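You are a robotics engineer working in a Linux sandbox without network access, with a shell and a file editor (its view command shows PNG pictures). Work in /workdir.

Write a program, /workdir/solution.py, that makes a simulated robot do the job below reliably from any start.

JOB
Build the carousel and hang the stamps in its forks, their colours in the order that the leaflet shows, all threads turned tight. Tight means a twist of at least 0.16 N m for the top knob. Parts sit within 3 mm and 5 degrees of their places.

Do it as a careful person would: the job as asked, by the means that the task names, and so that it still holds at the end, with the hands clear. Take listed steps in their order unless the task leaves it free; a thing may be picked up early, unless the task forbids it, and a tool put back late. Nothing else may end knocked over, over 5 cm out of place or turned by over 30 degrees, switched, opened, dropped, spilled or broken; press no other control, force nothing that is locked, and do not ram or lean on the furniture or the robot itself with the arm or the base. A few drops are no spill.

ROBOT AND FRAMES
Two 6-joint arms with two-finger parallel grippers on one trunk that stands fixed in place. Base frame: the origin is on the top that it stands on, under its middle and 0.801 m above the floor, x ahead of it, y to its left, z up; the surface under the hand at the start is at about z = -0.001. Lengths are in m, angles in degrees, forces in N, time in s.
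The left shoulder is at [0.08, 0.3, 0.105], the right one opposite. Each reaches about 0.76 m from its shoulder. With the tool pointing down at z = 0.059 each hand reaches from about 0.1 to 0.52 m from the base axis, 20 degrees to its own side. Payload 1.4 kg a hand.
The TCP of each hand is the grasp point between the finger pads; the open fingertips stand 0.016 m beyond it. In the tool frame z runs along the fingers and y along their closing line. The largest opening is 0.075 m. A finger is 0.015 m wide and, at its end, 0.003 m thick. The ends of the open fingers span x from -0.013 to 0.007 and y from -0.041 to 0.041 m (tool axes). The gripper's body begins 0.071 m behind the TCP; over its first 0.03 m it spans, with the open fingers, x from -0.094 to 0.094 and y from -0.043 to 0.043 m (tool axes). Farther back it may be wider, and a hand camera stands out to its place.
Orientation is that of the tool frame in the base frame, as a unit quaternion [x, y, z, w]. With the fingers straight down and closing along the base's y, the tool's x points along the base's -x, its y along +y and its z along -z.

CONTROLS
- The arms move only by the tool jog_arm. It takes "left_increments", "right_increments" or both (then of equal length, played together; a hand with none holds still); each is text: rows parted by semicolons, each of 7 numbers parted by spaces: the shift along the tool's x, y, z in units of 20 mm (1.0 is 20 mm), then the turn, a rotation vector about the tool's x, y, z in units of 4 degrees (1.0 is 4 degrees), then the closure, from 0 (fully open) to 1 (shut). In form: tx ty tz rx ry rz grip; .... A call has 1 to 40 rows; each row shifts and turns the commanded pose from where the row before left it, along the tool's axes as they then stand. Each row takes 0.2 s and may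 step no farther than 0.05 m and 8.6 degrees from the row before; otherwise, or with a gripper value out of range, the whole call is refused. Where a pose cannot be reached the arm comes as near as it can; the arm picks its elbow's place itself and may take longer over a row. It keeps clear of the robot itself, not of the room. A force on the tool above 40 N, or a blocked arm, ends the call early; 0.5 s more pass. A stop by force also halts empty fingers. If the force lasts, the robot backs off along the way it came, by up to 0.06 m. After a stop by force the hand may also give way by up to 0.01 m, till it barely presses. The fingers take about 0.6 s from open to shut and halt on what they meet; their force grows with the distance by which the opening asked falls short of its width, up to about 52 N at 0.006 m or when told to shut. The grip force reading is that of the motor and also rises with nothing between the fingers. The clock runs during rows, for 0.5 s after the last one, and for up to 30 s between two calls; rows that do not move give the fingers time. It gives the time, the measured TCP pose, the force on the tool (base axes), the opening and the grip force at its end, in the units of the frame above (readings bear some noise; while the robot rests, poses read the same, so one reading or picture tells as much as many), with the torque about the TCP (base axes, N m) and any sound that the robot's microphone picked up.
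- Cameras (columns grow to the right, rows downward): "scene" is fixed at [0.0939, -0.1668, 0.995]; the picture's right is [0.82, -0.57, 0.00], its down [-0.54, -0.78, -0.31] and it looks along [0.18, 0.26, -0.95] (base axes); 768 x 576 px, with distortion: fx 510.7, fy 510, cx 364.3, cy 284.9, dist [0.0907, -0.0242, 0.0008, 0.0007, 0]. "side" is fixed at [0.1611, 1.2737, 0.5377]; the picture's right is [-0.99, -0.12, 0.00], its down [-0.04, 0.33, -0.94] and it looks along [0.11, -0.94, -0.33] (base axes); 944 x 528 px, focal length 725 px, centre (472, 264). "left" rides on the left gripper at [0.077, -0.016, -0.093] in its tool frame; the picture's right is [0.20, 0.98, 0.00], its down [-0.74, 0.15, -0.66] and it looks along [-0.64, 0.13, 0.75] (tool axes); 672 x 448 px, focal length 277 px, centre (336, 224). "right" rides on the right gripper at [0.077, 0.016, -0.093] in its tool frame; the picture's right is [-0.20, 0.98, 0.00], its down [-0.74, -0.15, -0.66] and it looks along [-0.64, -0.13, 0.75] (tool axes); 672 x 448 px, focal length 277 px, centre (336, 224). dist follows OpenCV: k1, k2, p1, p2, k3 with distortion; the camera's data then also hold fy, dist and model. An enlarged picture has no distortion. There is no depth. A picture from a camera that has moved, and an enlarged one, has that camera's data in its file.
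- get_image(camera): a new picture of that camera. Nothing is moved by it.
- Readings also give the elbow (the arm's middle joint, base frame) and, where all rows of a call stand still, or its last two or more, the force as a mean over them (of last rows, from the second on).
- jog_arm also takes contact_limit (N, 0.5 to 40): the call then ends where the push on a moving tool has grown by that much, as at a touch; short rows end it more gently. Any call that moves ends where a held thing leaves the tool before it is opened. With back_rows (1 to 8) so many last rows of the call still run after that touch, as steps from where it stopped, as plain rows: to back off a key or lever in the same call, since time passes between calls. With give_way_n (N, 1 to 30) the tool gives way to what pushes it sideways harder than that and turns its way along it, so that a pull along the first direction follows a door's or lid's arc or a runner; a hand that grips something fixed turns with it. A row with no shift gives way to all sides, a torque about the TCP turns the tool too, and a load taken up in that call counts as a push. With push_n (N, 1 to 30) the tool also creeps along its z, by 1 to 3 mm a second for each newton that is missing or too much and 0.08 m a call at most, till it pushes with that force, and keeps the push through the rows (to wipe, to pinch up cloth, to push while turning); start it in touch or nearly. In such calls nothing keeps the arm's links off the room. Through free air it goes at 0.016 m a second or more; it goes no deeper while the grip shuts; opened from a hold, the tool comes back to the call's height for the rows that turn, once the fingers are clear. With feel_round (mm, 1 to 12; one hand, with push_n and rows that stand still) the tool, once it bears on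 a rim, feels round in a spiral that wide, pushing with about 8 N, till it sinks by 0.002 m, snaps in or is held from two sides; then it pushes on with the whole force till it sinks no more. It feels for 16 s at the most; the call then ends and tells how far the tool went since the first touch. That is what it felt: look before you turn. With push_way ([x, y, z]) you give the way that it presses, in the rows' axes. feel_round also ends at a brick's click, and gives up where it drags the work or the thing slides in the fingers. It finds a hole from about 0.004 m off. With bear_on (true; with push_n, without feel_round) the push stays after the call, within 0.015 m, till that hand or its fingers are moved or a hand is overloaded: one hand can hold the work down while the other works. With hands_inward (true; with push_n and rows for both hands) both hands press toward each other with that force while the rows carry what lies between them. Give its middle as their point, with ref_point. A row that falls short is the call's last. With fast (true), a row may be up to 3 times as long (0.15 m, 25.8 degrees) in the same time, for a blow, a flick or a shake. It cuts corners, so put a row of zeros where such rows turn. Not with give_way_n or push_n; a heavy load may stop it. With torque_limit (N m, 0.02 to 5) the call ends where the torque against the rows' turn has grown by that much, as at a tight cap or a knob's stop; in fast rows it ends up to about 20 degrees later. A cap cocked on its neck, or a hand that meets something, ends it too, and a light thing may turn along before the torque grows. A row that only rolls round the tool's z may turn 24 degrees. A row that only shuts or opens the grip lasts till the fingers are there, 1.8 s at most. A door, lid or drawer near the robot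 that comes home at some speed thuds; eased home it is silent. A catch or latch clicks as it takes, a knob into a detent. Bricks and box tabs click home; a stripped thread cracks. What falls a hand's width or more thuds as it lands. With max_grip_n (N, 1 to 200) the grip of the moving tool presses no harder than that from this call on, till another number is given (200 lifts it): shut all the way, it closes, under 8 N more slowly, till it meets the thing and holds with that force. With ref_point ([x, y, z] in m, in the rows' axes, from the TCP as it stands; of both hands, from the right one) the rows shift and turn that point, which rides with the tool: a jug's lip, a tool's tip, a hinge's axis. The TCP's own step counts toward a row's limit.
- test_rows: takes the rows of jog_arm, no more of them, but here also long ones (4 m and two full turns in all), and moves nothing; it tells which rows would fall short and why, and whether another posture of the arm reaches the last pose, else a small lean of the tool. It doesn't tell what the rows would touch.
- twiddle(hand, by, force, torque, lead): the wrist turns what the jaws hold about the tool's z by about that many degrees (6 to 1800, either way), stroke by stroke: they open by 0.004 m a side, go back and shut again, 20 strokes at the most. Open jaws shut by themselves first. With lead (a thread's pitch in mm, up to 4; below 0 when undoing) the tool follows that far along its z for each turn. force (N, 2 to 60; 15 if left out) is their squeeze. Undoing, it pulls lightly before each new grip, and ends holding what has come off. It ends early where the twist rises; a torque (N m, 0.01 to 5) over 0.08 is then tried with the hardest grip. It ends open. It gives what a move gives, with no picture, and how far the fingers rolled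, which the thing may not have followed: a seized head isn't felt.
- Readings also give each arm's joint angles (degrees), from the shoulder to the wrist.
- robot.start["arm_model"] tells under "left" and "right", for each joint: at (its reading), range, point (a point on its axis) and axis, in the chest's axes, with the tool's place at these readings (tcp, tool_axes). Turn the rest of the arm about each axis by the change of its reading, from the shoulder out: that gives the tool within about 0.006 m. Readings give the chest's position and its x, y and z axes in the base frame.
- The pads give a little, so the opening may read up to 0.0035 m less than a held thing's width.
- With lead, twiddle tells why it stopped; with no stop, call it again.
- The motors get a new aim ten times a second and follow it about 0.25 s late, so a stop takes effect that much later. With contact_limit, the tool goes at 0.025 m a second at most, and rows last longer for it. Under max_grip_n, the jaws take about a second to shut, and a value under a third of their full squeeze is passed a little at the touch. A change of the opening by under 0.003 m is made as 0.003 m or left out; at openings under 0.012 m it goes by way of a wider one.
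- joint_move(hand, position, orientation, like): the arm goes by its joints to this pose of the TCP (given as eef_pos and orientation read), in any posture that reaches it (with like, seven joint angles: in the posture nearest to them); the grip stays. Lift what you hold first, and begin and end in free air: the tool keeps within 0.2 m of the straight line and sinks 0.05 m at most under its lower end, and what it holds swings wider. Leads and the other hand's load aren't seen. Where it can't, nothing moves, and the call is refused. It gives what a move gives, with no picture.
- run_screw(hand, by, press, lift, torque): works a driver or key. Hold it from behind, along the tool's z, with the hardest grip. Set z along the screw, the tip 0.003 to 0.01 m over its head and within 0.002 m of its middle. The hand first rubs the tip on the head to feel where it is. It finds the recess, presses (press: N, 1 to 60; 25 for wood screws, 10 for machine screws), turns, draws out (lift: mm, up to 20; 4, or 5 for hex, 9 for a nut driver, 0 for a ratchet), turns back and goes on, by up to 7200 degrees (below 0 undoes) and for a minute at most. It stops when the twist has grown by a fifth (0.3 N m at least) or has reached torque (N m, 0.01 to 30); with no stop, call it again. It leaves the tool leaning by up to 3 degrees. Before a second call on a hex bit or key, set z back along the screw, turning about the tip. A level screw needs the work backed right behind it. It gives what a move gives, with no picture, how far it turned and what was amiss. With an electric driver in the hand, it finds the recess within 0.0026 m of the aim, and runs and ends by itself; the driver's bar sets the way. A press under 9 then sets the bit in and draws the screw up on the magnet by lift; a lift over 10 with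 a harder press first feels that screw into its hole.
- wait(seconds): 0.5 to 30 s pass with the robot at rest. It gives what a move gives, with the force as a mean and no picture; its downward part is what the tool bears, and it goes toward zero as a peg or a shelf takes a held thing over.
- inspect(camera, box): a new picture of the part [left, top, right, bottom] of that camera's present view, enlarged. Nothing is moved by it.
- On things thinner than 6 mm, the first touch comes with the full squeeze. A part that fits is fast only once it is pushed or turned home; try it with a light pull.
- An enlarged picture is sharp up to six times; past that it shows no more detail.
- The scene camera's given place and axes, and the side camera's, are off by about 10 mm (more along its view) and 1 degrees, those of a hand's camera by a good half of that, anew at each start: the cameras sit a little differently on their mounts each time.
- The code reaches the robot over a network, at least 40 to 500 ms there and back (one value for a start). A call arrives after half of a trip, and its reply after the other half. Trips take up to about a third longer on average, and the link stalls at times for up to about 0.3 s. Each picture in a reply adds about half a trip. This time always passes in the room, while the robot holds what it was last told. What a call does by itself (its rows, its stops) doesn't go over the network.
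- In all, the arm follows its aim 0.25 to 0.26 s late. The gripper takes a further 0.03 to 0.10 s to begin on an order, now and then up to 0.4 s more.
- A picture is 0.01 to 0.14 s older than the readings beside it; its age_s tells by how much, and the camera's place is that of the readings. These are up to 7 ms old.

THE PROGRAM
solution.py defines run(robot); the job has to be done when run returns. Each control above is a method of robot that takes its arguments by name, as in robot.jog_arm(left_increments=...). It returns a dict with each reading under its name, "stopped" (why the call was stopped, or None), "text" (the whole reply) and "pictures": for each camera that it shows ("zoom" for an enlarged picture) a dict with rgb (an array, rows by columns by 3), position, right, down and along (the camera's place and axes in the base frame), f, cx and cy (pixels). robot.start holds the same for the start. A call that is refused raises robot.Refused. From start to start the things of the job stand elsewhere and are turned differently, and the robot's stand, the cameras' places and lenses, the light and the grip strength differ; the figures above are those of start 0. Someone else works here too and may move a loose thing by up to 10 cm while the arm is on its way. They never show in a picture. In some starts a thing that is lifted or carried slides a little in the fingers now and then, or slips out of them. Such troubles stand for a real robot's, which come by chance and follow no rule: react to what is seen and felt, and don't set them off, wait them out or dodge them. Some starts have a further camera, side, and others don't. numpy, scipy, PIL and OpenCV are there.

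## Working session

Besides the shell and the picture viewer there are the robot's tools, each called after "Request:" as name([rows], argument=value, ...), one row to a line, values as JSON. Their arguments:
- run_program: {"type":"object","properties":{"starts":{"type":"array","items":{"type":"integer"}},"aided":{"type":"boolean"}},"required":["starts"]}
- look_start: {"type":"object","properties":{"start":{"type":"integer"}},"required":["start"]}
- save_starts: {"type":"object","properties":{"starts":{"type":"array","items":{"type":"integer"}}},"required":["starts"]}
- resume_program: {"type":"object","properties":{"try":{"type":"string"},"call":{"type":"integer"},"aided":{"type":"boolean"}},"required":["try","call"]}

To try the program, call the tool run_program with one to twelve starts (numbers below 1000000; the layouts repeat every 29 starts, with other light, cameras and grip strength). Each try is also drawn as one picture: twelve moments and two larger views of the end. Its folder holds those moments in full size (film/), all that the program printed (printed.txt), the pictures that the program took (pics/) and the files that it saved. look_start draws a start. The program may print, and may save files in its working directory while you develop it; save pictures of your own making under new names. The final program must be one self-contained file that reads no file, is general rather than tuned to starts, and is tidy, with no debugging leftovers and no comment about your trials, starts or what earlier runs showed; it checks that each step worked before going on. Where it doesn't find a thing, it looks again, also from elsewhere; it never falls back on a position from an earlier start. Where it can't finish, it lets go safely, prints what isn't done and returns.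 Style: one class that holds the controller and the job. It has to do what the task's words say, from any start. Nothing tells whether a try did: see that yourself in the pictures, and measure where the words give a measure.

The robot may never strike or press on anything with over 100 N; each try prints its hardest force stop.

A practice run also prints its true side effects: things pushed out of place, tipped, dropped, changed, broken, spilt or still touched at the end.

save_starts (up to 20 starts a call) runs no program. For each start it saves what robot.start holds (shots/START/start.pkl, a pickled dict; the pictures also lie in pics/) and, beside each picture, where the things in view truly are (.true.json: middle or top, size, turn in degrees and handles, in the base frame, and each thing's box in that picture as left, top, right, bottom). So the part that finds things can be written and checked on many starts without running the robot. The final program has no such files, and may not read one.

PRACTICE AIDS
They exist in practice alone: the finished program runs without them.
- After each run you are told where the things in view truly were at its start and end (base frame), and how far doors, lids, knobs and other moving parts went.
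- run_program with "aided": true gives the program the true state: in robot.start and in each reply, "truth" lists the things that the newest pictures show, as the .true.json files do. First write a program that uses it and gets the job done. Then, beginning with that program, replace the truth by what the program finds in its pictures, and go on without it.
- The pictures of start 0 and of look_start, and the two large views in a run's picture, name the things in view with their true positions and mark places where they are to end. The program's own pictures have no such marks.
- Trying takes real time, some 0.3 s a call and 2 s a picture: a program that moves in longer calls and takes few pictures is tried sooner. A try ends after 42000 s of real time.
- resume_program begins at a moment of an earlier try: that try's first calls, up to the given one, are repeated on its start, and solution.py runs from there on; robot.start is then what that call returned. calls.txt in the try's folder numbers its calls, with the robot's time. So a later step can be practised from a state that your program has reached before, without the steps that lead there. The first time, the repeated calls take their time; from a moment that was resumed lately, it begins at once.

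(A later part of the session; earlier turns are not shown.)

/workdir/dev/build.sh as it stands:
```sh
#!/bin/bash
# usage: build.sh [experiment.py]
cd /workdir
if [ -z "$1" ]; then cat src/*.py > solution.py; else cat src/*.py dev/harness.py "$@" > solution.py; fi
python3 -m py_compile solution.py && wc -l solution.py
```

```bash
cd /workdir && cat src/00_head.py
```

```text
"""Build the stamp carousel and hang the stamps in the order that the leaflet shows.

The program calibrates its cameras and arms against each other, finds the parts
with the scene camera, reads the leaflet and then takes the leaflet's steps in
order. Every grasp and every fit is guided and checked by matching the parts'
outlines in the pictures of the two hand cameras.

Lengths are in metres and angles in degrees; the shapes are drawn in millimetres.
A pose is a 4 x 4 matrix in the base frame.
"""
import re
from collections import Counter
from contextlib import contextmanager, suppress
from functools import lru_cache, partial
from itertools import combinations, product
from types import SimpleNamespace as Record

import cv2
import numpy as np
from numpy.linalg import inv, norm
from scipy.optimize import linear_sum_assignment
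from scipy.sparse.csgraph import dijkstra
from scipy.spatial import ConvexHull, cKDTree
from scipy.spatial.distance import cdist
from scipy.spatial.transform import Rotation

MM = 0.001
X, Y, UP = np.eye(3)

# The robot.
SIDE = {"left": 1, "right": -1}
OTHER = {"left": "right", "right": "left"}
JOINT_RANGE = np.array([[-148, 148], [-88, 118], [28, 175], [-88, 88], [2, 178], [-118, 118]])
UPPER_ARM, FOREARM, FOREARM_BEND, WRIST = 0.264, 0.2523, 13.76, 0.0741
TOOL_SIDE, TOOL_LENGTH = 0.044, 0.1663
STIFFNESS = np.array([5, 5, 5, 0.24, 0.24, 0.24])  # N m for each degree
FULL_OPENING, IDLE_OPENING = 0.075, 0.046
SPREAD, NARROW, RELEASE = 0.016, 0.01, 0.009
FINGERTIPS = np.array([0.002, 0, 0.012])
SCENE_DOUBT = [0.012] * 3 + [1] * 3
HAND_DOUBT = [0.006] * 3 + [0.6] * 3 + [1, 1, 1, 3, 3, 3] + [0.004] * 3 + [0.3] * 3
SAG = [0, 1, 0, 0, 0, 0]
JOINT_PLAY = [0.07, 0.07, 0.07, 0.12, 0.12, 0.2]
VIEW_DOUBT = [0.0015] * 3 + [0.25] * 3
PARKING = ((132, 0.45, 0.22, 30), (80, 0.33, 0.22, 28))
CARRYING = (62, 0.33, 0.22, 28)
OUTLOOKS = ((0.2, 0.19, 14), (0.22, 0.28, 36))
MARGIN, FINGER_LEEWAY = 0.015, 0.004
BLOCKING_FORCE = 22  # N
WAYPOINTS = ((0.2, 0.2, 25), (0.24, 0.3, 48), (0.3, 0.34, 62))

# The kit.
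BOARD, PEGS = 0.008, 0.026
BOSS, SHOULDER, ROD_TOP = 0.022, 0.194, 0.207
TUBE, HUB, PLATE = 0.068, 0.018, 0.0026
UNDER_HEAD, WHEEL_ROOM = 0.0484, 0.102
ROCKING, RIGHTING = 2.2, 15
TIGHT = 0.16  # N m
PARTS = [("large wheel", "bottle green"), ("small wheel", "bottle green"), ("tube", "steel"),
         ("tube", "steel"), ("knob", "black")]
STACK = {"tube": TUBE, "large wheel": HUB, "small wheel": HUB, "knob": 0}
STEPS = (["tube", "large wheel"] + ["large stamp"] * 6 + ["tube", "small wheel", "knob"]
         + ["small stamp"] * 4)
FORKS = {"large wheel": 6, "small wheel": 4}
FORK_RADIUS = {"large wheel": 0.072, "small wheel": 0.041}
STAMP_PAINTS = {"red": (165, 56, 48), "orange": (205, 112, 48), "yellow": (208, 172, 56),
                "green": (70, 122, 72), "blue": (60, 90, 142), "black": (48, 45, 43),
                "white": (212, 204, 198), "purple": (100, 72, 124), "teal": (62, 130, 130),
                "pink": (210, 142, 152)}
PAINTS = {**STAMP_PAINTS, "bottle green": (45, 62, 48), "steel": (140, 138, 138)}
GREYS = ("black", "white", "steel")
WOOD, PAPER = (180, 150, 112), (215, 212, 196)

# For each kind of thing: the turn after which it looks the same, the height and radius of the
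# spot by which it is first noticed, and the ways in which it lies when it has fallen over.
KINDS = {
    "foot": Record(period=0, spot=0.012, radius=0.05, sure=0.47, falls=[]),
    "tube": Record(period=0, spot=0.065, radius=0.008, sure=0.5, falls=[(X, 90)]),
    "knob": Record(period=0, spot=0.022, radius=0.015, sure=0.62, falls=[(X, 71), (X, 90), (X, 180)]),
    "large wheel": Record(period=60, spot=0.009, radius=0.045, sure=0.55, falls=[]),
    "small wheel": Record(period=90, spot=0.009, radius=0.045, sure=0.55, falls=[]),
    "large stamp": Record(period=180, spot=0.057, radius=0.012, sure=0.5, falls=[(X, 88), (Y, 100)]),
    "small stamp": Record(period=180, spot=0.057, radius=0.012, sure=0.5, falls=[(X, 88), (Y, 92.5)]),
}

# How each kind is held: the height on it and its width there, the place of that point in the
# tool's frame, and the tool's tilts, the best first.
STEEP, SHALLOW = (14, 0, -14), (0, 0, 0.008)
GRIPS = {
    "foot": Record(height=0.17, width=0.008, point=(-0.003, 0, 0), tilts=(42, 35, 50, 28)),
    "tube": Record(height=0.057, width=0.018, point=(0, 0, 0.004), tilts=(57, 50, 42, 28)),
    "knob": Record(height=0.023, width=0.0296, point=(-0.001, 0, 0.004), tilts=(40, 30, 47)),
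    "large wheel": Record(height=0.0145, width=0.024, point=(0.001, 0, 0.007), tilts=(42, 35, 28)),
    "small wheel": Record(height=0.0145, width=0.024, point=(0.001, 0, 0.007), tilts=(35, 42, 28)),
    "large stamp": Record(height=0.0595, width=0.024, point=SHALLOW, tilts=(28, 38, 48)),
    "small stamp": Record(height=0.0595, width=0.024, point=SHALLOW, tilts=(38, 28, 48)),
}
OTHER_HEIGHTS = {"tube": [0.04], "large stamp": [0.056, 0.01], "small stamp": [0.056, 0.01]}
LYING_TILTS = (-27, 40, -23, 32, -14, 14, 0)
LYING_TURNS = (0, 12, -12, 24, -24, 36, -36, 48, -48)
WIGGLES = ((-0.7, 0), (-1.5, 0), (-1.1, 0.7), (-1.1, -0.7), (0.3, 0), (-2.3, 0), (-2, 0.8), (-2, -0.8),
           (-0.1, 1), (-0.1, -1), (-1.1, 1.6), (-1.1, -1.6), (-3.2, 0), (1.3, 0))
RAISED, SEATED = 0.009, -0.001
PATIENCE = 16

# The pictures.
FAINT_EDGE, EDGE_DOUBT = 0.025, 0.00015
DIRECTIONS = 12
SEEN, CLEARLY_SEEN = 0.42, 0.62
DEPTHS = (0, -0.006, 0.006)
MATCH_DOUBT = [0.0001] * 3 + [0.1] * 3
PLAY_ON_ROD = [0.0002] * 3 + [1, 1, 100]
RESTING = [0.006] * 3 + [0.7, 0.7, 6]


# ---------------------------------------------------------------------- poses

def unit(v):
    v = np.asarray(v, float)
    return v / np.maximum(norm(v, axis=-1, keepdims=True), 1e-12)


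def wrap(angle, period=360):
    return (angle + period / 2) % period - period / 2


def bearing(v):
    return np.degrees(np.arctan2(v[1], v[0]))


def heading(angle):
    return np.array([np.cos(np.radians(angle)), np.sin(np.radians(angle)), 0])


def shift(v):
    pose = np.eye(4)
    pose[:3, 3] = v
    return pose


def turn(axis, angle, about=(0, 0, 0)):
    """A turn about an axis through a point."""
    pose = np.eye(4)
    pose[:3, :3] = cv2.Rodrigues(unit(axis) * np.radians(angle))[0]
    pose[:3, 3] = about - pose[:3, :3] @ about
    return pose


def apply(pose, points):
    return np.asarray(points) @ pose[:3, :3].T + pose[:3, 3]


def nudge(pose, step):
    """The pose shifted by step[:3] and turned on the spot by the rotation vector step[3:]."""
    return shift(step[:3]) @ turn(step[3:], norm(step[3:]), pose[:3, 3]) @ pose


def offset(pose, goal):
    """The step by which nudge takes the pose to the goal."""
    spin = Rotation.from_matrix(goal[:3, :3] @ pose[:3, :3].T).as_rotvec(degrees=True)
    return np.r_[goal[:3, 3] - pose[:3, 3], spin]


def leverage(arm):
    """The matrix that turns a small step of a body into that of a point so far from it."""
    matrix = np.eye(6)
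    matrix[:3, 3:] = np.radians(np.cross(np.eye(3), arm)).T
    return matrix


def lean(pose):
    return np.degrees(np.arccos(np.clip(pose[2, 2], -1, 1)))


def is_lying(pose):
    return 40 < lean(pose) < 140


def is_aslant(pose):
    return 4 < lean(pose) < 176


def upright(pose):
    """The pose turned by the shortest way till its z points up."""
    return turn(np.cross(pose[:3, 2], UP), lean(pose), pose[:3, 3]) @ pose


def tool_pose(point, facing, tilt, roll=0):
    """The tool at a point, facing a bearing, its fingers raised by tilt from straight down."""
    return shift(point) @ turn(UP, facing) @ turn(Y, 180 - tilt) @ turn(UP, roll)


def withdrawn(tool, back, up):
    """The tool, or each of an array of tools, moved level against the way it faces, and up."""
    moved = tool.copy()
    moved[..., :3, 3] += back * unit(np.cross(UP, tool[..., :3, 1])) + up * UP
    return moved


def obliqueness(tools, entries):
    """The cost of tools that do not face the way in from a level entry, and so see it badly."""
    ways = unit(entries * (1, 1, 0))
    aslant = norm(ways, axis=-1) - (unit(np.cross(UP, tools[..., :3, 1])) * ways).sum(-1)
    return np.where(aslant < 1.2, 4 * aslant + 10 * aslant ** 2, np.inf)


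def table_goal(pose, cost, back=0.01):
    return Record(pose=pose, cost=cost, spin=0, entry=0.04 * UP, exit=(back, 0.04))


def picking_path(tool):
    """The tool's poses for a grasp: hovering over all that stands, before the thing and at it."""
    before = tool @ shift(-0.024 * UP)
    return [shift(np.clip(0.14 - before[2, 3], 0.01, 0.06) * UP) @ before, before, tool]


# ----------------------------------------------------------------- kinematics

def arm_base(hand):
    return np.array([0.06, 0.3 * SIDE[hand], 0.105])


def arm_frames(hand, joints):
    """The frame at each joint, with the tool's pose last, and the joints' axes."""
    side, pose, frames, axes = SIDE[hand], shift(arm_base(hand)), [], []
    links = [(-side * UP, 0.02 * X), (Y, UPPER_ARM * UP),
             (Y, apply(turn(Y, -FOREARM_BEND), FOREARM * UP)), (Y, WRIST * UP),
             (-side * X, 0 * X), (-side * UP, TOOL_SIDE * X + TOOL_LENGTH * UP)]
    for (axis, link), angle in zip(links, joints - np.array([0, 0, 0, 0, 90, 0])):
        pose = pose @ turn(axis, angle)
        frames.append(pose)
        axes.append(pose[:3, :3] @ axis)
        pose = pose @ shift(link)
    return np.array(frames + [pose]), np.array(axes)


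def arm_joints(hand, pose):
    """The six joint angles that bring the tool to a pose, or to each of an array of poses."""
    side = SIDE[hand]
    wrist = (shift(-arm_base(hand)) @ pose @ (-TOOL_SIDE, 0, -TOOL_LENGTH, 1)).T
    swing = np.arctan2(wrist[1], wrist[0])
    x, y, up = np.swapaxes(pose.T[:3, :3], 0, 1)
    out, left = x * np.cos(swing) + y * np.sin(swing), y * np.cos(swing) - x * np.sin(swing)
    pitch, yaw = np.arctan2(out[2], -up[2]), np.arcsin(np.clip(left[2], -1, 1))
    reach = np.hypot(wrist[0], wrist[1]) - 0.02 - WRIST * np.sin(pitch)
    height = wrist[2] + WRIST * np.cos(pitch)
    fold = (reach ** 2 + height ** 2 - UPPER_ARM ** 2 - FOREARM ** 2) / (2 * UPPER_ARM * FOREARM)
    bend = np.arccos(np.clip(fold, -1, 1))
    shoulder = np.arctan2(reach, height) - np.arctan2(FOREARM * np.sin(bend),
                                                      UPPER_ARM + FOREARM * np.cos(bend))
    elbow = bend + np.radians(FOREARM_BEND)
    back = -out * np.cos(pitch) - up * np.sin(pitch)
    return wrap(np.degrees([-side * swing, shoulder, elbow, np.pi - pitch - shoulder - elbow,
                            np.pi / 2 + side * yaw, side * np.arctan2(back[1], back[0])])).T


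def joint_margin(joints):
    return np.minimum(joints - JOINT_RANGE[:, 0], JOINT_RANGE[:, 1] - joints).min(-1)


def strain(joints, leeway=0):
    """How awkward a posture is; without bound where it is out of the joints' range."""
    margin = np.minimum(joint_margin(joints), (joints[..., 2] - JOINT_RANGE[2, 0]) / 2.5) + leeway
    terms = [np.maximum(joints[..., 1] - 15, 0) / 25, (joints[..., 4] - 90) / 60, joints[..., 5] / 100,
             np.maximum(14 - margin, 0) / 6]
    return np.where(margin > 5, np.square(terms).sum(0), np.inf)


def posture(hand, outward, reach, height, tilt):
    """The joints with the arm swung outward by an angle and the tool so far out, up and tilted."""
    way = outward * SIDE[hand]
    place = arm_base(hand) * (1, 1, 0) + reach * heading(way) + height * UP
    return arm_joints(hand, tool_pose(place, way, tilt))


def parked(hand):
    return posture(hand, *PARKING[0])


def pressing(hand, joints, force):
    """The aim at which the soft joints stay in a posture and press straight down with a force."""
    frames, axes = arm_frames(hand, joints)
    return joints - force * np.cross(axes, frames[-1, :3, 3] - frames[:6, :3, 3])[:, 2] / STIFFNESS


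def travel(start, end):
    """About how far the hand moves from one posture to another."""
    return norm(np.radians(end - start) * (0.35, 0.4, 0.35, 0.25, 0.17, 0.12), axis=-1)


def steps_through(hand, postures):
    """The tool's steps, each in its own axes, from posture to posture."""
    poses = [arm_frames(hand, joints)[0][-1] for joints in postures]
    return np.array([offset(np.eye(4), inv(a) @ b) for a, b in zip(poses, poses[1:])])


def increments(hand, steps, opening):
    """The steps as the argument that jog_arm and test_rows take."""
    rows = [(*step[:3] / 0.02, *step[3:] / 4, 1 - opening / FULL_OPENING) for step in steps]
    return {hand + "_increments": "; ".join(" ".join(f"{value:.5f}" for value in row) for row in rows)}
```

```bash
cd /workdir && cat src/30_motion.py
```

```text
# ----------------------------------------------------------------- controller

def in_hand(thing):
    return isinstance(thing.holder, str)


class CarouselBuilder:
    """The controller and the job. A step that goes wrong raises RuntimeError and is tried anew."""

    def __init__(self, robot):
        self.robot, self.reply = robot, robot.start
        self.troubles = RuntimeError, ValueError, IndexError, cv2.error, robot.Refused
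        self.arms = {}
        for hand in SIDE:
            mount = inv(self.told_pose(hand)) @ picture_pose(robot.start["pictures"][hand])
            self.arms[hand] = Record(aim=self.joints(hand), opening=FULL_OPENING, offsets=np.zeros(6),
                                     stand=np.eye(4), told_mount=mount, mount=mount,
                                     way_out=[withdrawn(self.told_pose(hand), 0.045, 0.01)],
                                     errand=parked(hand), setbacks=[])
        self.scene_error, self.calibrations = np.eye(4), 0
        self.fixtures, self.floor, self.caution = robot_fixtures(np.eye(4)), 0.09, 0.045
        self.machines, self.pegs, self.stirred, self.inspections = np.array([-UP]), [], False, 0
        self.things, self.unseen, self.unchecked, self.order, self.tight = [], [], [], {}, False
        self.foot = self.new_thing("foot", "bottle green")

    def new_thing(self, kind, paint):
        name = f"{paint} stamp" if "stamp" in kind else kind
        thing = Record(number=len(self.things), name=name, kind=kind, paint=paint, pose=None,
                       grip=GRIPS.get(kind), holder=None, goal=None, doubtful=False,
                       rounds=0, moves=0, misses=[])
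        self.things.append(thing)
        return thing

    # ------------------------------------------------------------- the arms' state

    def told_pose(self, hand):
        pose = shift(self.reply[hand + "_eef_pos"])
        pose[:3, :3] = Rotation.from_quat(self.reply[hand + "_orientation"]).as_matrix()
        return pose

    def joints(self, hand):
        return arm_joints(hand, self.told_pose(hand))

    def frames(self, hand, joints):
        return self.arms[hand].stand @ arm_frames(hand, joints + self.arms[hand].offsets)[0]

    def tool(self, hand):
        return self.frames(hand, self.joints(hand))[-1]

    def joints_for(self, hand, tool):
        return arm_joints(hand, inv(self.arms[hand].stand) @ tool) - self.arms[hand].offsets

    def width(self, hand):
        return self.reply[hand + "_width"]

    def load(self, hand):
        return next((thing for thing in self.things if thing.holder == hand), None)

    # ----------------------------------------------------------- the things' state

    def frame_of(self, holder):
        """The pose of what holds a thing: a hand, another thing or, with None, the work top."""
        if holder is None:
            return np.eye(4)
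        return self.tool(holder) if isinstance(holder, str) else self.pose_of(holder)

    def pose_of(self, thing):
        return self.frame_of(thing.holder) @ thing.pose

    def height_of(self, thing):
        return (self.pose_of(thing) - self.foot.pose)[2, 3]

    def put(self, thing, holder, pose):
        """Note where a thing is and what holds it."""
        thing.holder, thing.pose = holder, inv(self.frame_of(holder)) @ pose

    def known(self):
        return [thing for thing in self.things if thing.pose is not None]

    def part(self, kind):
        return next(thing for thing in self.things if thing.kind == kind)

    def held_by(self, holder):
        return [thing for thing in self.things if thing.holder == holder]

    def fitted(self):
        return [thing for thing in self.things if isinstance(thing.holder, Record)]

    def loose(self):
        return [thing for thing in self.held_by(None) if thing is not self.foot]

    @contextmanager
    def supposing(self, thing, holder, pose):
        """Take a thing to be elsewhere for a moment."""
        before = thing.holder, thing.pose
        self.put(thing, holder, pose)
        try:
            yield
        finally:
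            thing.holder, thing.pose = before

    # ------------------------------------------------------------------ clearance

    def obstacles(self, hand, without=(), working=False):
        """What a hand has to keep clear of.

        At work the other arm makes way, and the fingers may go down to the top.
        """
        clouds = [apply(self.pose_of(thing), shape_of(thing.kind).cloud) for thing in self.known()
                  if thing.holder != hand and thing not in without]
        frames = self.frames(OTHER[hand], parked(OTHER[hand]) if working else self.joints(OTHER[hand]))
        near, far = link_balls(frames)
        gripper = moved_balls(frames[-1], gripper_balls(OTHER[hand], self.arms[OTHER[hand]].opening))
        balls = np.vstack([near, far, gripper[gripper[:, 3] > 0], gripper[gripper[:, 3] < 0][::12]])
        return Record(tree=cKDTree(np.vstack([*clouds, *self.pegs, self.machines])), balls=balls,
                      floors=(BOARD, -1) if working else (self.floor, self.floor))

    def clearance(self, hand, joints, obstacles, opening=None, load=None):
        """The least gap between an arm in a posture, with its load, and anything else."""
        frames = self.frames(hand, joints)
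        if opening is None:
            opening = load.grip.width if load else self.arms[hand].opening
        balls = gripper_balls(hand, opening)
        if load:
            points = apply(load.pose, shape_of(load.kind).cloud[::7])
            balls = np.vstack([balls, np.c_[points, np.zeros(len(points))]])
        near, far = link_balls(frames)
        balls = np.vstack([far, moved_balls(frames[-1], balls)])
        centres, radii = balls[:, :3], balls[:, 3]
        own = (cdist(centres, near[:, :3]) - near[:, 3]).min(1) + 0.004
        own[:len(far)] = 1
        things, _ = obstacles.tree.query(centres, eps=0.1, distance_upper_bound=0.06 + self.caution)
        other_arm = (cdist(centres, obstacles.balls[:, :3]) - obstacles.balls[:, 3]).min(1) - 0.01
        others = np.min([things, other_arm, distance_to(self.fixtures, centres)], 0)
        height = centres[:, 2] - np.where(radii > 0, *obstacles.floors)
        return (np.min([own, others - self.caution, height], 0) - radii).min()

    def route(self, hand, goal, margin=MARGIN):
        """Postures that lead clear of everything to the goal, or None."""
        load, obstacles = self.load(hand), self.obstacles(hand)
        nodes = [self.joints(hand), goal]
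        ends = [(end, self.clearance(hand, end, obstacles, load=load)) for end in nodes]
        for end in nodes[:2]:
            tool = self.frames(hand, end)[-1]
            back = -heading(bearing(-tool[:3, 0]))
            for away, up in ((0, 0.04), (0, 0.1), (0.05, 0.05), (0.1, 0.03), (0.1, 0.12), (0, 0.18)):
                nodes.append(self.joints_for(hand, shift(away * back + up * UP) @ tool))
        for outward, shape in product(-np.linspace(nodes[0][0], goal[0], 3), WAYPOINTS):
            nodes.append(posture(hand, outward, *shape))
        nodes = nodes[:2] + [np.clip(node, *(JOINT_RANGE + (4, -4)).T) for node in nodes[2:]]

        @lru_cache(maxsize=None)
        def free(i, j):
            share, length = 0, travel(nodes[i], nodes[j]) + 1e-6
            while share < 1:
                joints = nodes[i] + share * (nodes[j] - nodes[i])
                needed = min([margin] + [gap - 1.5 * MM + margin * travel(end, joints) / 0.075
                                         for end, gap in ends])
                spare = self.clearance(hand, joints, obstacles, load=load) - needed
                if spare < 0:
                    return False
                share += np.clip(0.7 * spare, 0.008, 0.03) / length
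            return True

        lengths = np.array([[travel(a, b) + 0.03 for b in nodes] for a in nodes])
        while True:
            way, before = [1], dijkstra(lengths, indices=0, return_predecessors=True)[1]
            if before[1] < 0:
                return None
            while way[0]:
                way.insert(0, before[way[0]])
            legs, postures = list(zip(way, way[1:])), [nodes[k] for k in way[1:]]
            passed = next((k for k, leg in enumerate(legs) if not free(*leg)), len(legs))
            if passed == len(legs):
                passed = self.permitted(hand, postures)
            if passed == len(legs):
                return postures
            lengths[legs[passed]] = lengths[legs[passed][::-1]] = np.inf

    def test(self, hand, postures):
        """What the robot has to say against going through the postures."""
        arm = self.arms[hand]
        steps = steps_through(hand, [arm.aim, *postures])
        return self.robot.test_rows(**increments(hand, steps, arm.opening))["text"]

    def permitted(self, hand, postures):
        """How many of the postures an arm gets to, as the robot keeps clear of itself."""
        count, starts = 40 // len(postures), [self.arms[hand].aim] + postures
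        aims = np.vstack([np.linspace(a, b, count + 1)[1:] for a, b in zip(starts, postures)])
        short = re.search(r"fall short: row (\d+)", self.test(hand, aims))
        return (int(short[1]) - 1) // count if short else len(postures)

    def reaches(self, hand, joints):
        """Whether the robot lets an arm stand in a posture, which it is asked where that is near it."""
        ahead = self.frames(hand, joints)[-1, 0, 3]
        return ahead > 0.23 or "no clear posture" not in self.test(hand, joints + np.outer((0, 1), SAG))

    def dislike(self, hand, joints):
        """The cost of postures near those in which something has gone wrong."""
        distances = [travel(joints, other) for other in self.arms[hand].setbacks]
        return sum((6 * np.exp(-(far / 0.07) ** 2) for far in distances), np.zeros(joints.shape[:-1]))

    # --------------------------------------------------------------------- motion

    def play(self, hand, postures, stride=0.035):
        """Move through the postures, by about stride a row. Tell whether the move was completed."""
        arm, steps, completed = self.arms[hand], [], True
        for goal in postures:
            count = max(travel(arm.aim, goal) / stride, 1)
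            while True:
                leg = steps_through(hand, np.linspace(arm.aim, goal, round(count) + 1))
                if norm(leg[:, :3], axis=1).max() < 0.048 and norm(leg[:, 3:], axis=1).max() < 8.3:
                    break
                count = 1.15 * count + 1
            steps, arm.aim = [*steps, *leg], goal
        while steps and completed:
            self.reply = self.robot.jog_arm(**increments(hand, steps[:40], arm.opening))
            completed = not (self.reply["stopped"] or "out of reach" in self.reply["text"])
            steps = steps[40:]
        if not completed:
            arm.aim = self.joints(hand)
        thing = self.load(hand)
        if thing and not self.holds(hand, thing):
            self.release(hand)
            raise RuntimeError(f"the {thing.name} slipped out of the fingers")
        return completed

    def back_out(self, hand):
        """Leave a narrow place by the way that was noted on going in."""
        arm = self.arms[hand]
        while arm.way_out:
            self.glide(hand, arm.way_out.pop(0), 0.006)

    def go(self, hand, goal, opening=IDLE_OPENING):
        """Travel through free air to a posture, with the fingers so far open if they are empty."""
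        arm = self.arms[hand]
        self.back_out(hand)
        arm.errand = goal
        if not self.load(hand) and opening != arm.opening:
            if opening < arm.opening:
                self.set_opening(hand, opening)
            arm.opening = opening
        elif travel(arm.aim, goal) < 0.01:
            return
        postures = self.route(hand, goal) or self.route(hand, goal, MARGIN / 3)
        if postures is None:
            raise RuntimeError(f"the {hand} arm has no free way")
        if not self.play(hand, postures):
            raise RuntimeError(f"the {hand} arm was stopped on its way")
        self.settle(hand, 0.7)

    def rest(self, hand, berth=PARKING[0]):
        """Swing an arm out of the way, but not beyond the work top if it holds something."""
        self.go(hand, posture(hand, *(CARRYING if self.load(hand) else berth)))

    def park(self, berth=PARKING[0]):
        for hand in SIDE:
            self.rest(hand, berth)

    def glide(self, hand, goal, stride=0.008):
        """Move the tool straight to a pose. Tell whether the move was completed."""
        arm = self.arms[hand]
        start = self.frames(hand, arm.aim)[-1]
        step = offset(start, goal)
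        count = int(max(norm(step[:3]) / stride, norm(step[3:]) / 5)) + 1
        postures = [self.joints_for(hand, nudge(start, step * (k + 1) / count)) for k in range(count)]
        if min(map(joint_margin, postures)) < -1:
            raise RuntimeError(f"the {hand} arm cannot reach")
        return self.play(hand, postures)

    def steer(self, hand, goal, stride=0.008, slack=1):
        """Glide to a pose till the soft joints come to rest there. Tell whether they did."""
        for _ in range(4):
            if not self.glide(hand, goal, stride):
                return False
            self.settle(hand, 0.45)
            miss = offset(self.tool(hand), goal)
            blocked = norm(self.reply[hand + "_contact_force"]) > BLOCKING_FORCE
            if blocked or norm(miss / (MM, MM, 1.6 * MM, 1, 1, 1)) < slack:
                break
        return norm(miss[:3]) < 3 * MM

    def settle(self, hand, share):
        """Learn from where the joints have come to rest what they are truly aiming at."""
        arm = self.arms[hand]
        arm.aim = arm.aim + share * (self.joints(hand) - arm.aim)

    def set_opening(self, hand, opening):
        arm = self.arms[hand]
        arm.opening = opening
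        self.play(hand, [arm.aim])

    def holds(self, hand, thing):
        return -0.007 < self.width(hand) - thing.grip.width < 0.009

    def release(self, hand):
        """Open the fingers a little, and leave the load where it is."""
        thing = self.load(hand)
        if thing:
            self.put(thing, None, self.pose_of(thing))
            self.arms[hand].way_out = []
            self.set_opening(hand, max(thing.grip.width, self.width(hand)) + RELEASE)
```

```bash
cd /workdir && cat src/40_sense.py
```

```text
    # -------------------------------------------------------------------- looking

    def camera_pose(self, camera, told=None):
        """Where a camera truly is, now or when it is told to be at a pose."""
        if camera not in SIDE:
            return self.scene_error @ picture_pose(self.robot.start["pictures"][camera])
        arm = self.arms[camera]
        joints = self.joints(camera) if told is None else arm_joints(camera, told @ inv(arm.told_mount))
        return self.frames(camera, joints)[-1] @ arm.mount

    def snap(self, camera, point, radius):
        """A new picture, enlarged to show a ball of that radius round the point."""
        whole = view_of(self.robot.start["pictures"][camera], self.camera_pose(camera))
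        distance = max((point - whole.eye) @ whole.pose[:3, 2], 0.05)
        share = whole.f * radius * norm(point - whole.eye) / distance ** 2 / whole.size[1]
        half = whole.size * np.clip(share, 1 / 12, 1 / 2)
        middle = np.clip(project(whole, point), half, whole.size - half)
        box = [round(edge) for edge in np.r_[middle - half, middle + half]]
        picture = self.robot.inspect(camera=camera, box=box)["pictures"]["zoom"]
        view = view_of(picture, self.camera_pose(camera, picture_pose(picture)))
        view.camera, view.told = camera, picture_pose(picture)
        view.aim, view.radius, view.distance = point, radius, distance
        return view

    def look(self, camera, point, radius):
        return studied(self.snap(camera, point, radius))

    def tiles(self):
        """The scene camera's views of the whole work top."""
        whole = view_of(self.robot.start["pictures"]["scene"], self.camera_pose("scene"))
        points = np.array(list(product((0.11, 0.38), np.linspace(-0.46, 0.58, 5), [0.03])))
        return [self.look("scene", point, 0.22) for point in points
                if in_frame(whole, project(whole, point), -60)]

    def allows(self, thing, place):
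        """Whether a loose thing can be at a place, going by what else is known to be there."""
        taken = [(apply(other.pose, KINDS[other.kind].spot * UP), 0.017) for other in self.known()
                 if other is not thing and other.holder is None]
        if thing.holder and not thing.doubtful:
            taken.append((self.foot.pose[:3, 3], 0.14))
        return (distance_to(self.fixtures, place) > 0
                and sum(norm((place - miss)[:2]) < 0.012 for miss in thing.misses) < 2
                and all(norm((place - spot)[:2]) > room for spot, room in taken))

    def sightings(self, thing, views):
        """Matches for a loose thing in closer views of the best leads, the likelier ones first."""
        allowed, shape, poor = partial(self.allows, thing), shape_of(thing.kind), []
        for fallen in (False, True):
            checked = []
            for lead in best_first(search(views, thing, fallen, allowed)):
                place = apply(lead.pose, shape.middle)
                if lead.score < 0.3 or len(checked) == 3:
                    break
                if all(norm(place - other) > 0.02 for other in checked):
                    checked.append(place)
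                    view = self.look(lead.view.camera, place, shape.size + 0.045)
                    flat, aslant = close_search(view, thing, allowed)
                    bar = max([KINDS[thing.kind].sure] + [match.score for match in flat]) + 0.12
                    yield from [match for match in aslant if match.score > bar] + flat
                    poor += aslant
        yield from best_first(poor)

    def find(self, thing, views):
        """Look for a loose thing in the views. Tell whether it was found."""
        for match in self.sightings(thing, views):
            if match.score > KINDS[thing.kind].sure:
                thing.holder, thing.doubtful = None, False
                thing.pose = grounded(match.view, thing.kind, match.pose)
                return True
        return False

    def note_pegs(self, views):
        """Note the pegs that stand free on their board."""
        def explains(thing):
            if thing.kind in STACK:
                return norm((top - self.pose_of(thing)[:3, 3])[:2]) < 0.012
            beyond = on_level(view, project(view, top), 0)
            return hidden([beyond], view.eye, thing.kind, self.pose_of(thing), 0.005)[0]

        self.pegs, peg = [], lathe((4, 3), (4, -3), (4, -9), sides=6) * MM
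        for view, top in spots(views, PEGS - 0.003, MM, dowels):
            if not any(map(explains, self.known())):
                self.pegs.append(top + peg)

    # ------------------------------------------------------------------ measuring

    def screens(self, view, thing):
        """The bodies that may hide a part of a thing in a view."""
        def cone(kind, pose):
            way = apply(pose, shape_of(kind).middle) - view.eye
            return unit(way), np.arcsin(min(shape_of(kind).size / norm(way), 1))

        bodies = [(other.kind, self.pose_of(other)) for other in self.known() if other is not thing]
        for hand in SIDE:
            bodies += gripper_bodies(self.tool(hand), self.width(hand))
        axis, spread = cone(thing.kind, self.pose_of(thing))
        return [body for body in bodies
                if cone(*body)[0] @ axis > np.cos(cone(*body)[1] + spread)]

    def match(self, view, thing):
        """The best match of a thing in a view, near where it is believed to be.

        Where that is poor, a held thing may have swung in the fingers, and a wheel rocked on the rod.
        """
        def best_of(spins, swings, depths):
            poses = [shift(depth * unit(centre - view.eye)) @ turn(swing, norm(swing), centre)
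                     @ turn(UP, spin, centre) @ pose
                     for spin, swing, depth in product(spins, swings, depths)]
            return best_match(view, kind, poses, screens, doubt, pivot)

        pose, screens, held = self.pose_of(thing), self.screens(view, thing), in_hand(thing)
        kind = thing.kind if held else guise(thing.kind, pose)
        if thing is self.foot and self.stack_height() > 2 * TUBE:
            kind, screens = "column", [body for body in screens if body[0] != "tube"]
        pivot = UP * np.clip(apply(inv(pose), view.aim)[2], 0, 2 * shape_of(thing.kind).middle[2])
        centre, hinge = apply(pose, pivot), self.frame_of(thing.holder)[:3, 1]
        doubt = [0.004] * 3 + ([4, 4, 5] if held or is_aslant(pose) or thing.doubtful else [1, 1, 5])
        period = min(KINDS[thing.kind].period or 96 * is_lying(pose), 96)
        spins = sorted(range(-period // 2, period // 2 + 1, 3 if thing.kind in FORKS else 8), key=abs)
        if held:
            stages = [([0], np.outer((0, -6, 6, -13, 13), hinge), DEPTHS),
                      (spins, np.outer(sorted(range(-40, 41, 8), key=abs), hinge), [0])]
        elif thing.kind in FORKS:
            level = offset(pose, upright(pose))[3:]
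            rocks = [level] + [level + ROCKING * heading(angle) for angle in range(0, 360, 60)]
            stages = [(spins, [0 * UP], DEPTHS), (spins[:7], rocks, [0])]
        else:
            stages = [(spins[:3], [0 * UP], DEPTHS)]
        best = Record(score=-1)
        for stage in stages:
            if best.score < CLEARLY_SEEN:
                best = best_first([best, best_of(*stage)])[0]
        best.thing, best.centre = thing, centre
        best.step = offset(pose @ shift(pivot), best.pose @ shift(pivot))
        return best

    def measure(self, cameras, thing, parts, point, radius):
        """Set a thing's pose and the carousel's right by new pictures. Return what was seen.

        The first camera counts as true, the others only for how the things lie to each other.
        The carousel is judged by the given parts; it moves as one, but for the turn of its wheels.
        """
        views = [self.look(camera, point, radius) for camera in cameras]
        matches = [(k, self.match(view, one)) for k, view in enumerate(views)
                   for one in filter(None, [thing] + parts)]
        matches = [(k, match) for k, match in matches if match.score > SEEN]
        doubt = np.r_[[0.004, 0.004, 0.002, 0.3, 0.3, 0.001], [0.004] * 3 + [5] * 3,
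                      [1e-6] * 3 + [1e-4] * 3, ([0.003] * 3 + [0.4] * 3) * (len(views) - 1)]
        weight = np.diag(doubt ** -2.0)
        wish = -weight[2] * self.foot.pose[2, 3] / 2
        for k, match in matches:
            chosen = np.zeros(len(doubt) // 6)
            chosen[[int(match.thing is thing), 2 + k]] = 1
            slopes = np.kron(chosen, leverage(match.centre - point))
            firm = match.thing in (thing, self.foot)
            trust = blurred(match.weight, MATCH_DOUBT if firm else PLAY_ON_ROD)
            weight, wish = weight + slopes.T @ trust @ slopes, wish + slopes.T @ trust @ match.step
        steps, seen = np.linalg.solve(weight, wish).reshape(-1, 6), []
        pose = thing and nudge(shift(point), steps[1]) @ shift(-point) @ self.pose_of(thing)
        self.foot.pose = shift(steps[0, :3]) @ self.foot.pose
        self.foot.pose[2, 3] = np.clip(self.foot.pose[2, 3], -0.012, 0.012)
        for _, match in matches:
            if match.thing not in seen:
                seen.append(match.thing)
                if match.thing in parts and match.thing.kind in FORKS:
                    match.thing.pose = nudge(match.thing.pose, np.r_[0, 0, 0, match.step[3:]])
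        if thing in seen:
            self.put(thing, thing.holder, pose)
        return seen

    # ---------------------------------------------------------------- calibration

    def see_fingertips(self, hand):
        """Where the hand's camera has the point between the open fingertips, and how surely."""
        tool = self.tool(hand)
        view = self.look(hand, apply(tool, FINGERTIPS), 0.042)
        guesses = [rough_match(view, "open jaws", shift(depth * view.pose[:3, 2]) @ tool, (), 0.018,
                               -0.014)[1] for depth in np.linspace(-0.015, 0.015, 7)]
        doubt = [0.005] * 3 + [0.5] * 3
        match = best_first(fine_match(view, "open jaws", guess, (), doubt, FINGERTIPS, -0.014)
                           for guess in guesses)[0]
        return match.score, apply(inv(view.pose) @ match.pose, FINGERTIPS)

    def viewpoints(self, hand, count):
        """Postures, as unlike each other as can be, from which a hand's camera sees the work."""
        rng, obstacles, choices = np.random.default_rng(0), self.obstacles(hand), []
        for _ in range(900):
            way, reach, height, tilt, roll, aside = rng.uniform((-75, 0.17, 0.14, -5, -55, -0.25),
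                                                                (65, 0.45, 0.3, 55, 55, 0.25))
            place = arm_base(hand) * (1, 1, 0) + reach * heading(way * SIDE[hand]) + height * UP
            facing = bearing(self.foot.pose[:3, 3] + (0.15, aside, 0) - place)
            joints = self.joints_for(hand, tool_pose(place, facing, tilt, roll))
            if (joint_margin(joints) > 6 and self.frames(hand, joints)[:, 2, 3].max() < 0.48
                    and self.clearance(hand, joints, obstacles) > MARGIN):
                choices.append(joints)
        chosen = choices[:1]
        while len(chosen) < min(count, len(choices)):
            chosen.append(choices[cdist(choices, chosen).min(1).argmax()])
        tour = [self.joints(hand)]
        while chosen:
            tour.append(chosen.pop(np.argmin([travel(tour[-1], joints) for joints in chosen])))
        return tour[1:]

    def calibrate(self):
        """Find the errors of the arms and cameras, and make the work top the level z = 0."""
        self.scene_error, self.fixtures = np.eye(4), robot_fixtures(np.eye(4))
        for berth in PARKING:
            self.park(berth)
            views = self.tiles()
            if self.find(self.foot, views):
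                break
        else:
            raise RuntimeError("the foot is nowhere to be seen")
        views += [self.snap("scene", self.foot.pose[:3, 3] + (0.2, aside, 0.24), 0.14)
                  for aside in (-0.12, 0.1)]
        self.fixtures.append(unexplored_room())
        tips = {}
        for hand, arm in self.arms.items():
            seen, arm.opening = [], FULL_OPENING
            for number, joints in enumerate(self.viewpoints(hand, 14)):
                postures = self.route(hand, joints)
                if postures and self.play(hand, postures):
                    view = self.snap(hand, apply(self.camera_pose(hand), 0.3 * UP), 1)
                    view.mount = arm.told_mount
                    view.joints = arm_joints(hand, view.told @ inv(view.mount))
                    views.append(view)
                if number % 3 == 0:
                    seen.append(self.see_fingertips(hand))
            clearest = sorted(seen, key=lambda pair: -pair[0])[:3]
            tips[hand] = arm.told_mount, np.median([point for _, point in clearest], 0)
            self.park()
        errors, points = adjust(views, tips)
        self.scene_error = views[0].pose @ inv(views[0].told)
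        place = apply(self.scene_error, self.foot.pose[:3, 3])
        views = [view for view in views if in_frame(view, project(view, place))]
        foot, scatter = locate_foot(shift(place), views)
        self.calibrations += 1
        if max(scatter / 0.003, lean(foot) / 1.6) > self.calibrations:
            raise RuntimeError("the cameras do not agree")
        level = shift(-foot[2, 3] * UP) @ upright(foot) @ inv(foot)
        self.scene_error, self.fixtures = level @ self.scene_error, robot_fixtures(level)
        for hand, arm in self.arms.items():
            mount, arm.offsets, base = errors[hand].reshape(3, 6)
            arm.mount, arm.stand = nudge(arm.told_mount, mount), level @ stand_of(hand, base)
        self.foot.pose = shift((level @ foot)[:3, 3])
        return apply(level, points)

    def read_leaflet(self, points):
        """The colours for each wheel, from the leaflet's view from above."""
        sheet = sheet_frame(points)
        if sheet is None:
            raise RuntimeError("the leaflet is nowhere to be seen")
        for camera in ("scene", "right", "left"):
            if camera in SIDE:
                outward = SIDE[camera] * bearing(sheet[:3, 3] - arm_base(camera))
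                self.go(camera, posture(camera, outward, 0.2, 0.3, 65), FULL_OPENING)
            for drawing in dark_drawings(self.snap(camera, sheet[:3, 3], 0.22), sheet):
                plan = read_plan(self.snap(camera, drawing[:3, 3], 0.075), drawing)
                if plan:
                    self.fixtures += desk_fixtures(drawing)
                    return plan
        raise RuntimeError("the leaflet cannot be read")
```

```bash
cd /workdir && cat dev/harness.py dev/e9.py; cat dev/S dev/R; df -h /workdir | tail -1; du -sh runs; ls runs | tail -20
```

```text
# ===================================================================== dev harness
import os, sys, time, pickle, traceback
np.set_printoptions(suppress=True, precision=2, linewidth=200)
U6 = np.array([1000, 1000, 1000, 1, 1, 1])
class Tap:
    def __init__(s, robot):
        s.r = robot; s.start = robot.start; s.Refused = robot.Refused; s.n = 0; s.np = 0; s.truth = robot.start.get('truth'); s.t = 0
        s.f = open('replies.txt', 'w', buffering=1)
    def __getattr__(s, name):
        def call(**k):
            r = getattr(s.r, name)(**k); s.n += 1
            if r.get('truth'): s.truth = r['truth']
            if name in ('inspect', 'get_image'): s.np += 1
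            elif name == 'test_rows': print(s.n, name, r['text'], file=s.f)
            else:
                s.t = r.get('time_s', s.t)
                print(s.n, name, {a: (b.count(';') + 1 if 'incr' in a else b) for a, b in k.items()}, r['text'].replace('\n', ' | '), file=s.f)
                if 'out of reach' in r['text']: log('STOPPED short', r['text'].split('as the arm can')[1].split('\n')[0][:110])
                if r.get('stopped'): log('STOPPED', r['stopped'][:110])
                for key in r:
                    if 'sound' in key or 'heard' in key: log('SOUND', key, r[key])
            return r
        return call
TAP = None; MARKS = True; STOP = None
def log(*a): print('[%d t%.0f c%.0f]' % (TAP.n, TAP.t, time.process_time()), *a)
def overlay(view, items, name):
    im = (255 * (view.rgb[..., ::-1] / 255.) ** 0.75).astype('u1').copy()
    for (kind, pose, screens), col in zip(items, [(255, 0, 255), (0, 255, 0), (255, 255, 0)] * 9):
        for u in outline(view, kind, pose, screens, 260)[1]: cv2.circle(im, tuple(int(x) for x in np.round((u - 0.5) * 16)), 13, col, -1, cv2.LINE_AA, 4)
    os.makedirs('ov', exist_ok=True)
    cv2.imwrite('ov/%04d_%s_%s.jpg' % (getattr(view, 'n', TAP.n), view.camera, name.replace(' ', '_')), im[::-1, ::-1] if view.camera in SIDE else im)
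def true_miss(s, stamp, goal):
    try:
        w = next(t for t in TAP.truth if t['name'] == goal.wheel.kind); p = apply(s.pose_of(stamp), 0.034 * UP) - s.pose_of(goal.wheel)[:3, 3] - 0.009 * UP
        t = min((t for t in TAP.truth if t['name'] == 'office stamp'), key=lambda t: norm(np.subtract(t['centre'], w['centre']) - p)); d = np.subtract(t['centre'], w['centre'])
        return 'true r%.1f yaw %.1f' % ((norm(d[:2]) - FORK_RADIUS[goal.wheel.kind]) * 1000, wrap(t['yaw'] - 90 - w['yaw'], KINDS[goal.wheel.kind].period)) if norm(d - p) < 0.02 else ''
    except Exception as e: return ''
class Dev(CarouselBuilder):
    def snap(s, *a):
        v = super().snap(*a); v.n = TAP.n
        os.makedirs('views', exist_ok=True)
        pickle.dump({**vars(v), 'rgb': cv2.imencode('.jpg', v.rgb, [1, 96])[1]}, open('views/%04d.pkl' % v.n, 'wb'))
        return v
    def play(s, hand, postures, *a, **k):
        before = s.arms[hand].aim.copy(); ok = super().play(hand, postures, *a, **k)
        print(TAP.n, SIDE[hand], int(ok), *np.round(np.r_[s.arms[hand].aim, s.joints(hand), postures[-1], postures[-2] if len(postures) > 1 else before], 3), file=open('joints.txt', 'a'))
        return ok
    def find(s, thing, views):
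        ok = super().find(thing, views)
        log('find', thing.name, ok, ok and (apply(thing.pose, shape_of(thing.kind).middle) * 1000, round(lean(thing.pose))))
        return ok
    def match(s, view, thing):
        m = super().match(view, thing); s.shown.setdefault(view.n, (view, []))[1].append((thing.kind, m.pose, s.screens(view, thing)))
        print(TAP.n, view.camera, thing.name, '%.2f' % m.score, (m.step * U6).round(1), file=open('match.txt', 'a')); s.sc.append(round(float(m.score), 2)); return m
    def shows(s, view, thing):
        s.shown = {}; s.sc = []; r = super().shows(view, thing); log(' shows', thing.name, r, s.sc); s.shown = {}; return r
    def measure(s, cameras, thing, *a, **k):
        s.shown = {}; s.sc = []; r = super().measure(cameras, thing, *a, **k)
        for view, items in s.shown.values(): overlay(view, items, thing.name if thing else 'carousel')
        s.shown = {}; return r
    def sight_rod(s, *a):
        try: r = super().sight_rod(*a)
        except RuntimeError: log(' rod unseen', s.sc); raise
        log(' rod', (r[:3, 3] * 1000).round(1), 'lean %.1f' % lean(r), s.sc); return r
    def confirm_on_rod(s, *a):
        s.shown = {}; s.sc = []
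        try: super().confirm_on_rod(*a)
        finally:
            for view, items in s.shown.values(): overlay(view, items, a[1].name)
            log(' onrod', s.sc); s.shown = {}
    def let_down(s, hand, thing, low, stride):
        s.lags = []; r = super().let_down(hand, thing, low, stride); log(' down', round(low * 1000), r, s.lags); return r
    def glide(s, hand, goal, *a):
        r = super().glide(hand, goal, *a); vars(s).setdefault('lags', []).append(round(float((s.tool(hand) - goal)[2, 3]) * 1000, 1)); return r
    def find_turn(s, view, wheel):
        a = bearing(wheel.pose[:3, 0]); super().find_turn(view, wheel); log(' turn', wheel.name, round(wrap(bearing(wheel.pose[:3, 0]) - a)))
    def sight_fork(s, hand, stamp, goal):
        try: r = super().sight_fork(hand, stamp, goal)
        except RuntimeError: log(' fork unseen', s.sc); raise
        R = turn(UP, -goal.fork)[:3, :3]; log(' fork' if len(hand) == 1 else ' INSP ' + stamp.paint, (R @ r[:3] * 1000).round(1), (R @ r[3:]).round(1), s.sc, true_miss(s, stamp, goal)); return r
    def thread_left(s, hand):
        a = s.foot.pose[:3, 3].copy(); r = super().thread_left(hand); s.tl = ('left %.1f' % (r * 1000), s.sc, ((s.foot.pose[:3, 3] - a) * 1000).round(1)); return r
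    def stroke(s, hand, tilt, facings, *a):
        r = super().stroke(hand, tilt, facings, *a); log(' stroke', hand, tilt, round(facings[0] - facings[-1]), r, *s.tl); return r
    def act(s):
        if MARKS and s.order: s.mark('%04d' % (TAP.n + 1))
        if STOP and STOP(s): return False
        return super().act()
    def steer(s, hand, goal, *a, **k):
        n = TAP.n; r = super().steer(hand, goal, *a, **k); print(TAP.n, 'steer', TAP.n - n, (offset(s.tool(hand), goal) * U6).round(1), file=open('match.txt', 'a')); return r
    def see(s, hand, thing):
        a = s.pose_of(thing) @ shift(shape_of(thing.kind).middle); r = super().see(hand, thing); log(' see', thing.name, s.sc, (offset(a, s.pose_of(thing) @ shift(shape_of(thing.kind).middle)) * U6).round(1)); return r
    def pick(s, p, *a):
        a_, b = p.tool, p.goal.pose @ inv(p.grasp)
        log('PICK', p.thing.name, p.hand, 'cost %.1f' % p.cost, 'grip %.0f/%.0f' % (p.grip.height * 1000, p.grip.spread * 1000), 'pick %.0f/%.0f place %.0f/%.0f' % (wrap(bearing(a_[:3, 1]) - 90), 180 - lean(a_), wrap(bearing(b[:3, 1]) - 90), 180 - lean(b)), (p.tool[:3, 3] * 1000).round(), (p.goal.pose[:3, 3] * 1000).round(), p.goal.spin)
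        return super().pick(p, *a)
    def put_down(s, thing, goal):
        log('PUT DOWN', thing.name, (goal.pose[:3, 3] * 1000).round(), round(lean(goal.pose))); return super().put_down(thing, goal)
    def mark(s, name):
        s.reply = s.robot.wait(seconds=0.5); print(TAP.n, name, file=open('marks.txt', 'a'))
        pickle.dump(({k: v for k, v in vars(s).items() if k not in ('robot', 'troubles')}, s.robot.start, TAP.n), open('mark_%s.pkl' % name, 'wb'))
class _U(pickle.Unpickler):
    def find_class(s, m, n):
        try: return super().find_class(m, n)
        except Exception: return RuntimeError
def begin(robot, resume=None):
    global TAP
    sys.stdout = open('log.txt', 'w', buffering=1); cv2.setNumThreads(1)
    TAP = Tap(robot)
    if resume:
        state, TAP.start, TAP.n = _U(open('/workdir/runs/' + resume, 'rb')).load(); state.pop('troubles', 0)
    b = Dev(TAP)
    b.shown = {}
    if resume:
        if 'plan' in state: state['order'] = state.pop('plan')
        vars(b).update(state); vars(b).setdefault('unseen', [])
        for a in b.arms.values(): a.aim = a.aim - vars(a).pop('lag', 0)
        if not hasattr(b.foot, 'holder'):
            for t in b.things: t.holder = None
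            b.floor, b.caution = PEGS, 0; b.foot.pose = shift(apply(b.foot.pose, 0.05 * UP) - 0.05 * UP)
        for t in b.things:
            for k, v in dict(grip=GRIPS.get(t.kind), goal=None, doubtful=False, rounds=0, moves=0, misses=[]).items(): vars(t).setdefault(k, v)
        for h, a in b.arms.items(): vars(a).setdefault('way_out', []); vars(a).setdefault('setbacks', []); vars(a).setdefault('errand', parked(h))
        if 'unchecked' not in state: b.unchecked = b.loose()
    return b
import resource
RESUME = None
PATIENCE = 9
def run(robot):
    b = begin(robot, RESUME)
    try:
        b.build(); b.finish()
    except Exception: traceback.print_exc(file=sys.stdout)
    log('END', resource.getrusage(resource.RUSAGE_SELF).ru_maxrss // 1024, 'MB')
#!/bin/bash
# short summary of runs with a prefix
cd /workdir; for d in $(ls -d runs/$1*); do echo "== $d"; python3 - $d <<'PY'
import sys,re
out=[];n=0
for l in open(sys.argv[1]+'/log.txt'):
    l=l.strip(); m=re.match(r'\[(\d+) t(\d+) c(\d+)\] *(.*)',l)
    if not m: out.append(f'\n  <{n}> '+l[:150]+'\n  '); continue
    n=m[1];s=m[4]
    if s.startswith('PICK'):
        w=s.split(); h='l' if ' left ' in s else 'r'; c=re.search(r'cost (\S+)',s)[1]
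        out.append(('~'+w[-1] if w[-1]!='0' else '')+f'{w[1][:3]}:{h}{float(c):.0f}')
    elif s.startswith('PUT'): out.append(f'PUT@{n}')
    elif s.startswith('SOUND'): out.append(f'{s[12:50]}@{n}')
    elif s.startswith('STOPPED'): out.append(f'stop@{n}'+('' if 'as much as was asked' in s else '('+s[8:90]+')'))
    elif s.startswith('find') and 'False' in s: out.append(f'unfound({s[5:-12]})')
    elif s.startswith('shows') and 'True' not in s: out.append(f'({s})')
    elif s.startswith('END'): out.append(f'END n{n} t{m[2]} c{m[3]} {s[4:]}')
print('  '+re.sub(r'\n\s+\n','\n',' '.join(out))[:int(2600)])
PY
done
#!/bin/bash
# usage: R runprefix from to [grep -v pattern]
/workdir/dev/L $1 | grep -v "find .* True\|shows${4:+\\|$4}" | awk -F'[][ ]' -v a=$2 -v b=$3 '{n=$2+0; if(n>0) l=n} l>=a && l<=b' | cut -c1-150
/dev/vda        252G   23G   59G  29% /
22G	runs
036_start94
037_start100
037_start119
037_start63
037_start95
037_start99
038_start100
039_start100
040_start100
040_start101
040_start91
040_start93
040_start96
041_start100
042_start100
044_start121
044_start87
044_start96
044_start97
044_start98
```

```bash
cd /workdir && dev/build.sh dev/e9.py
```

```text
2657 solution.py
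```

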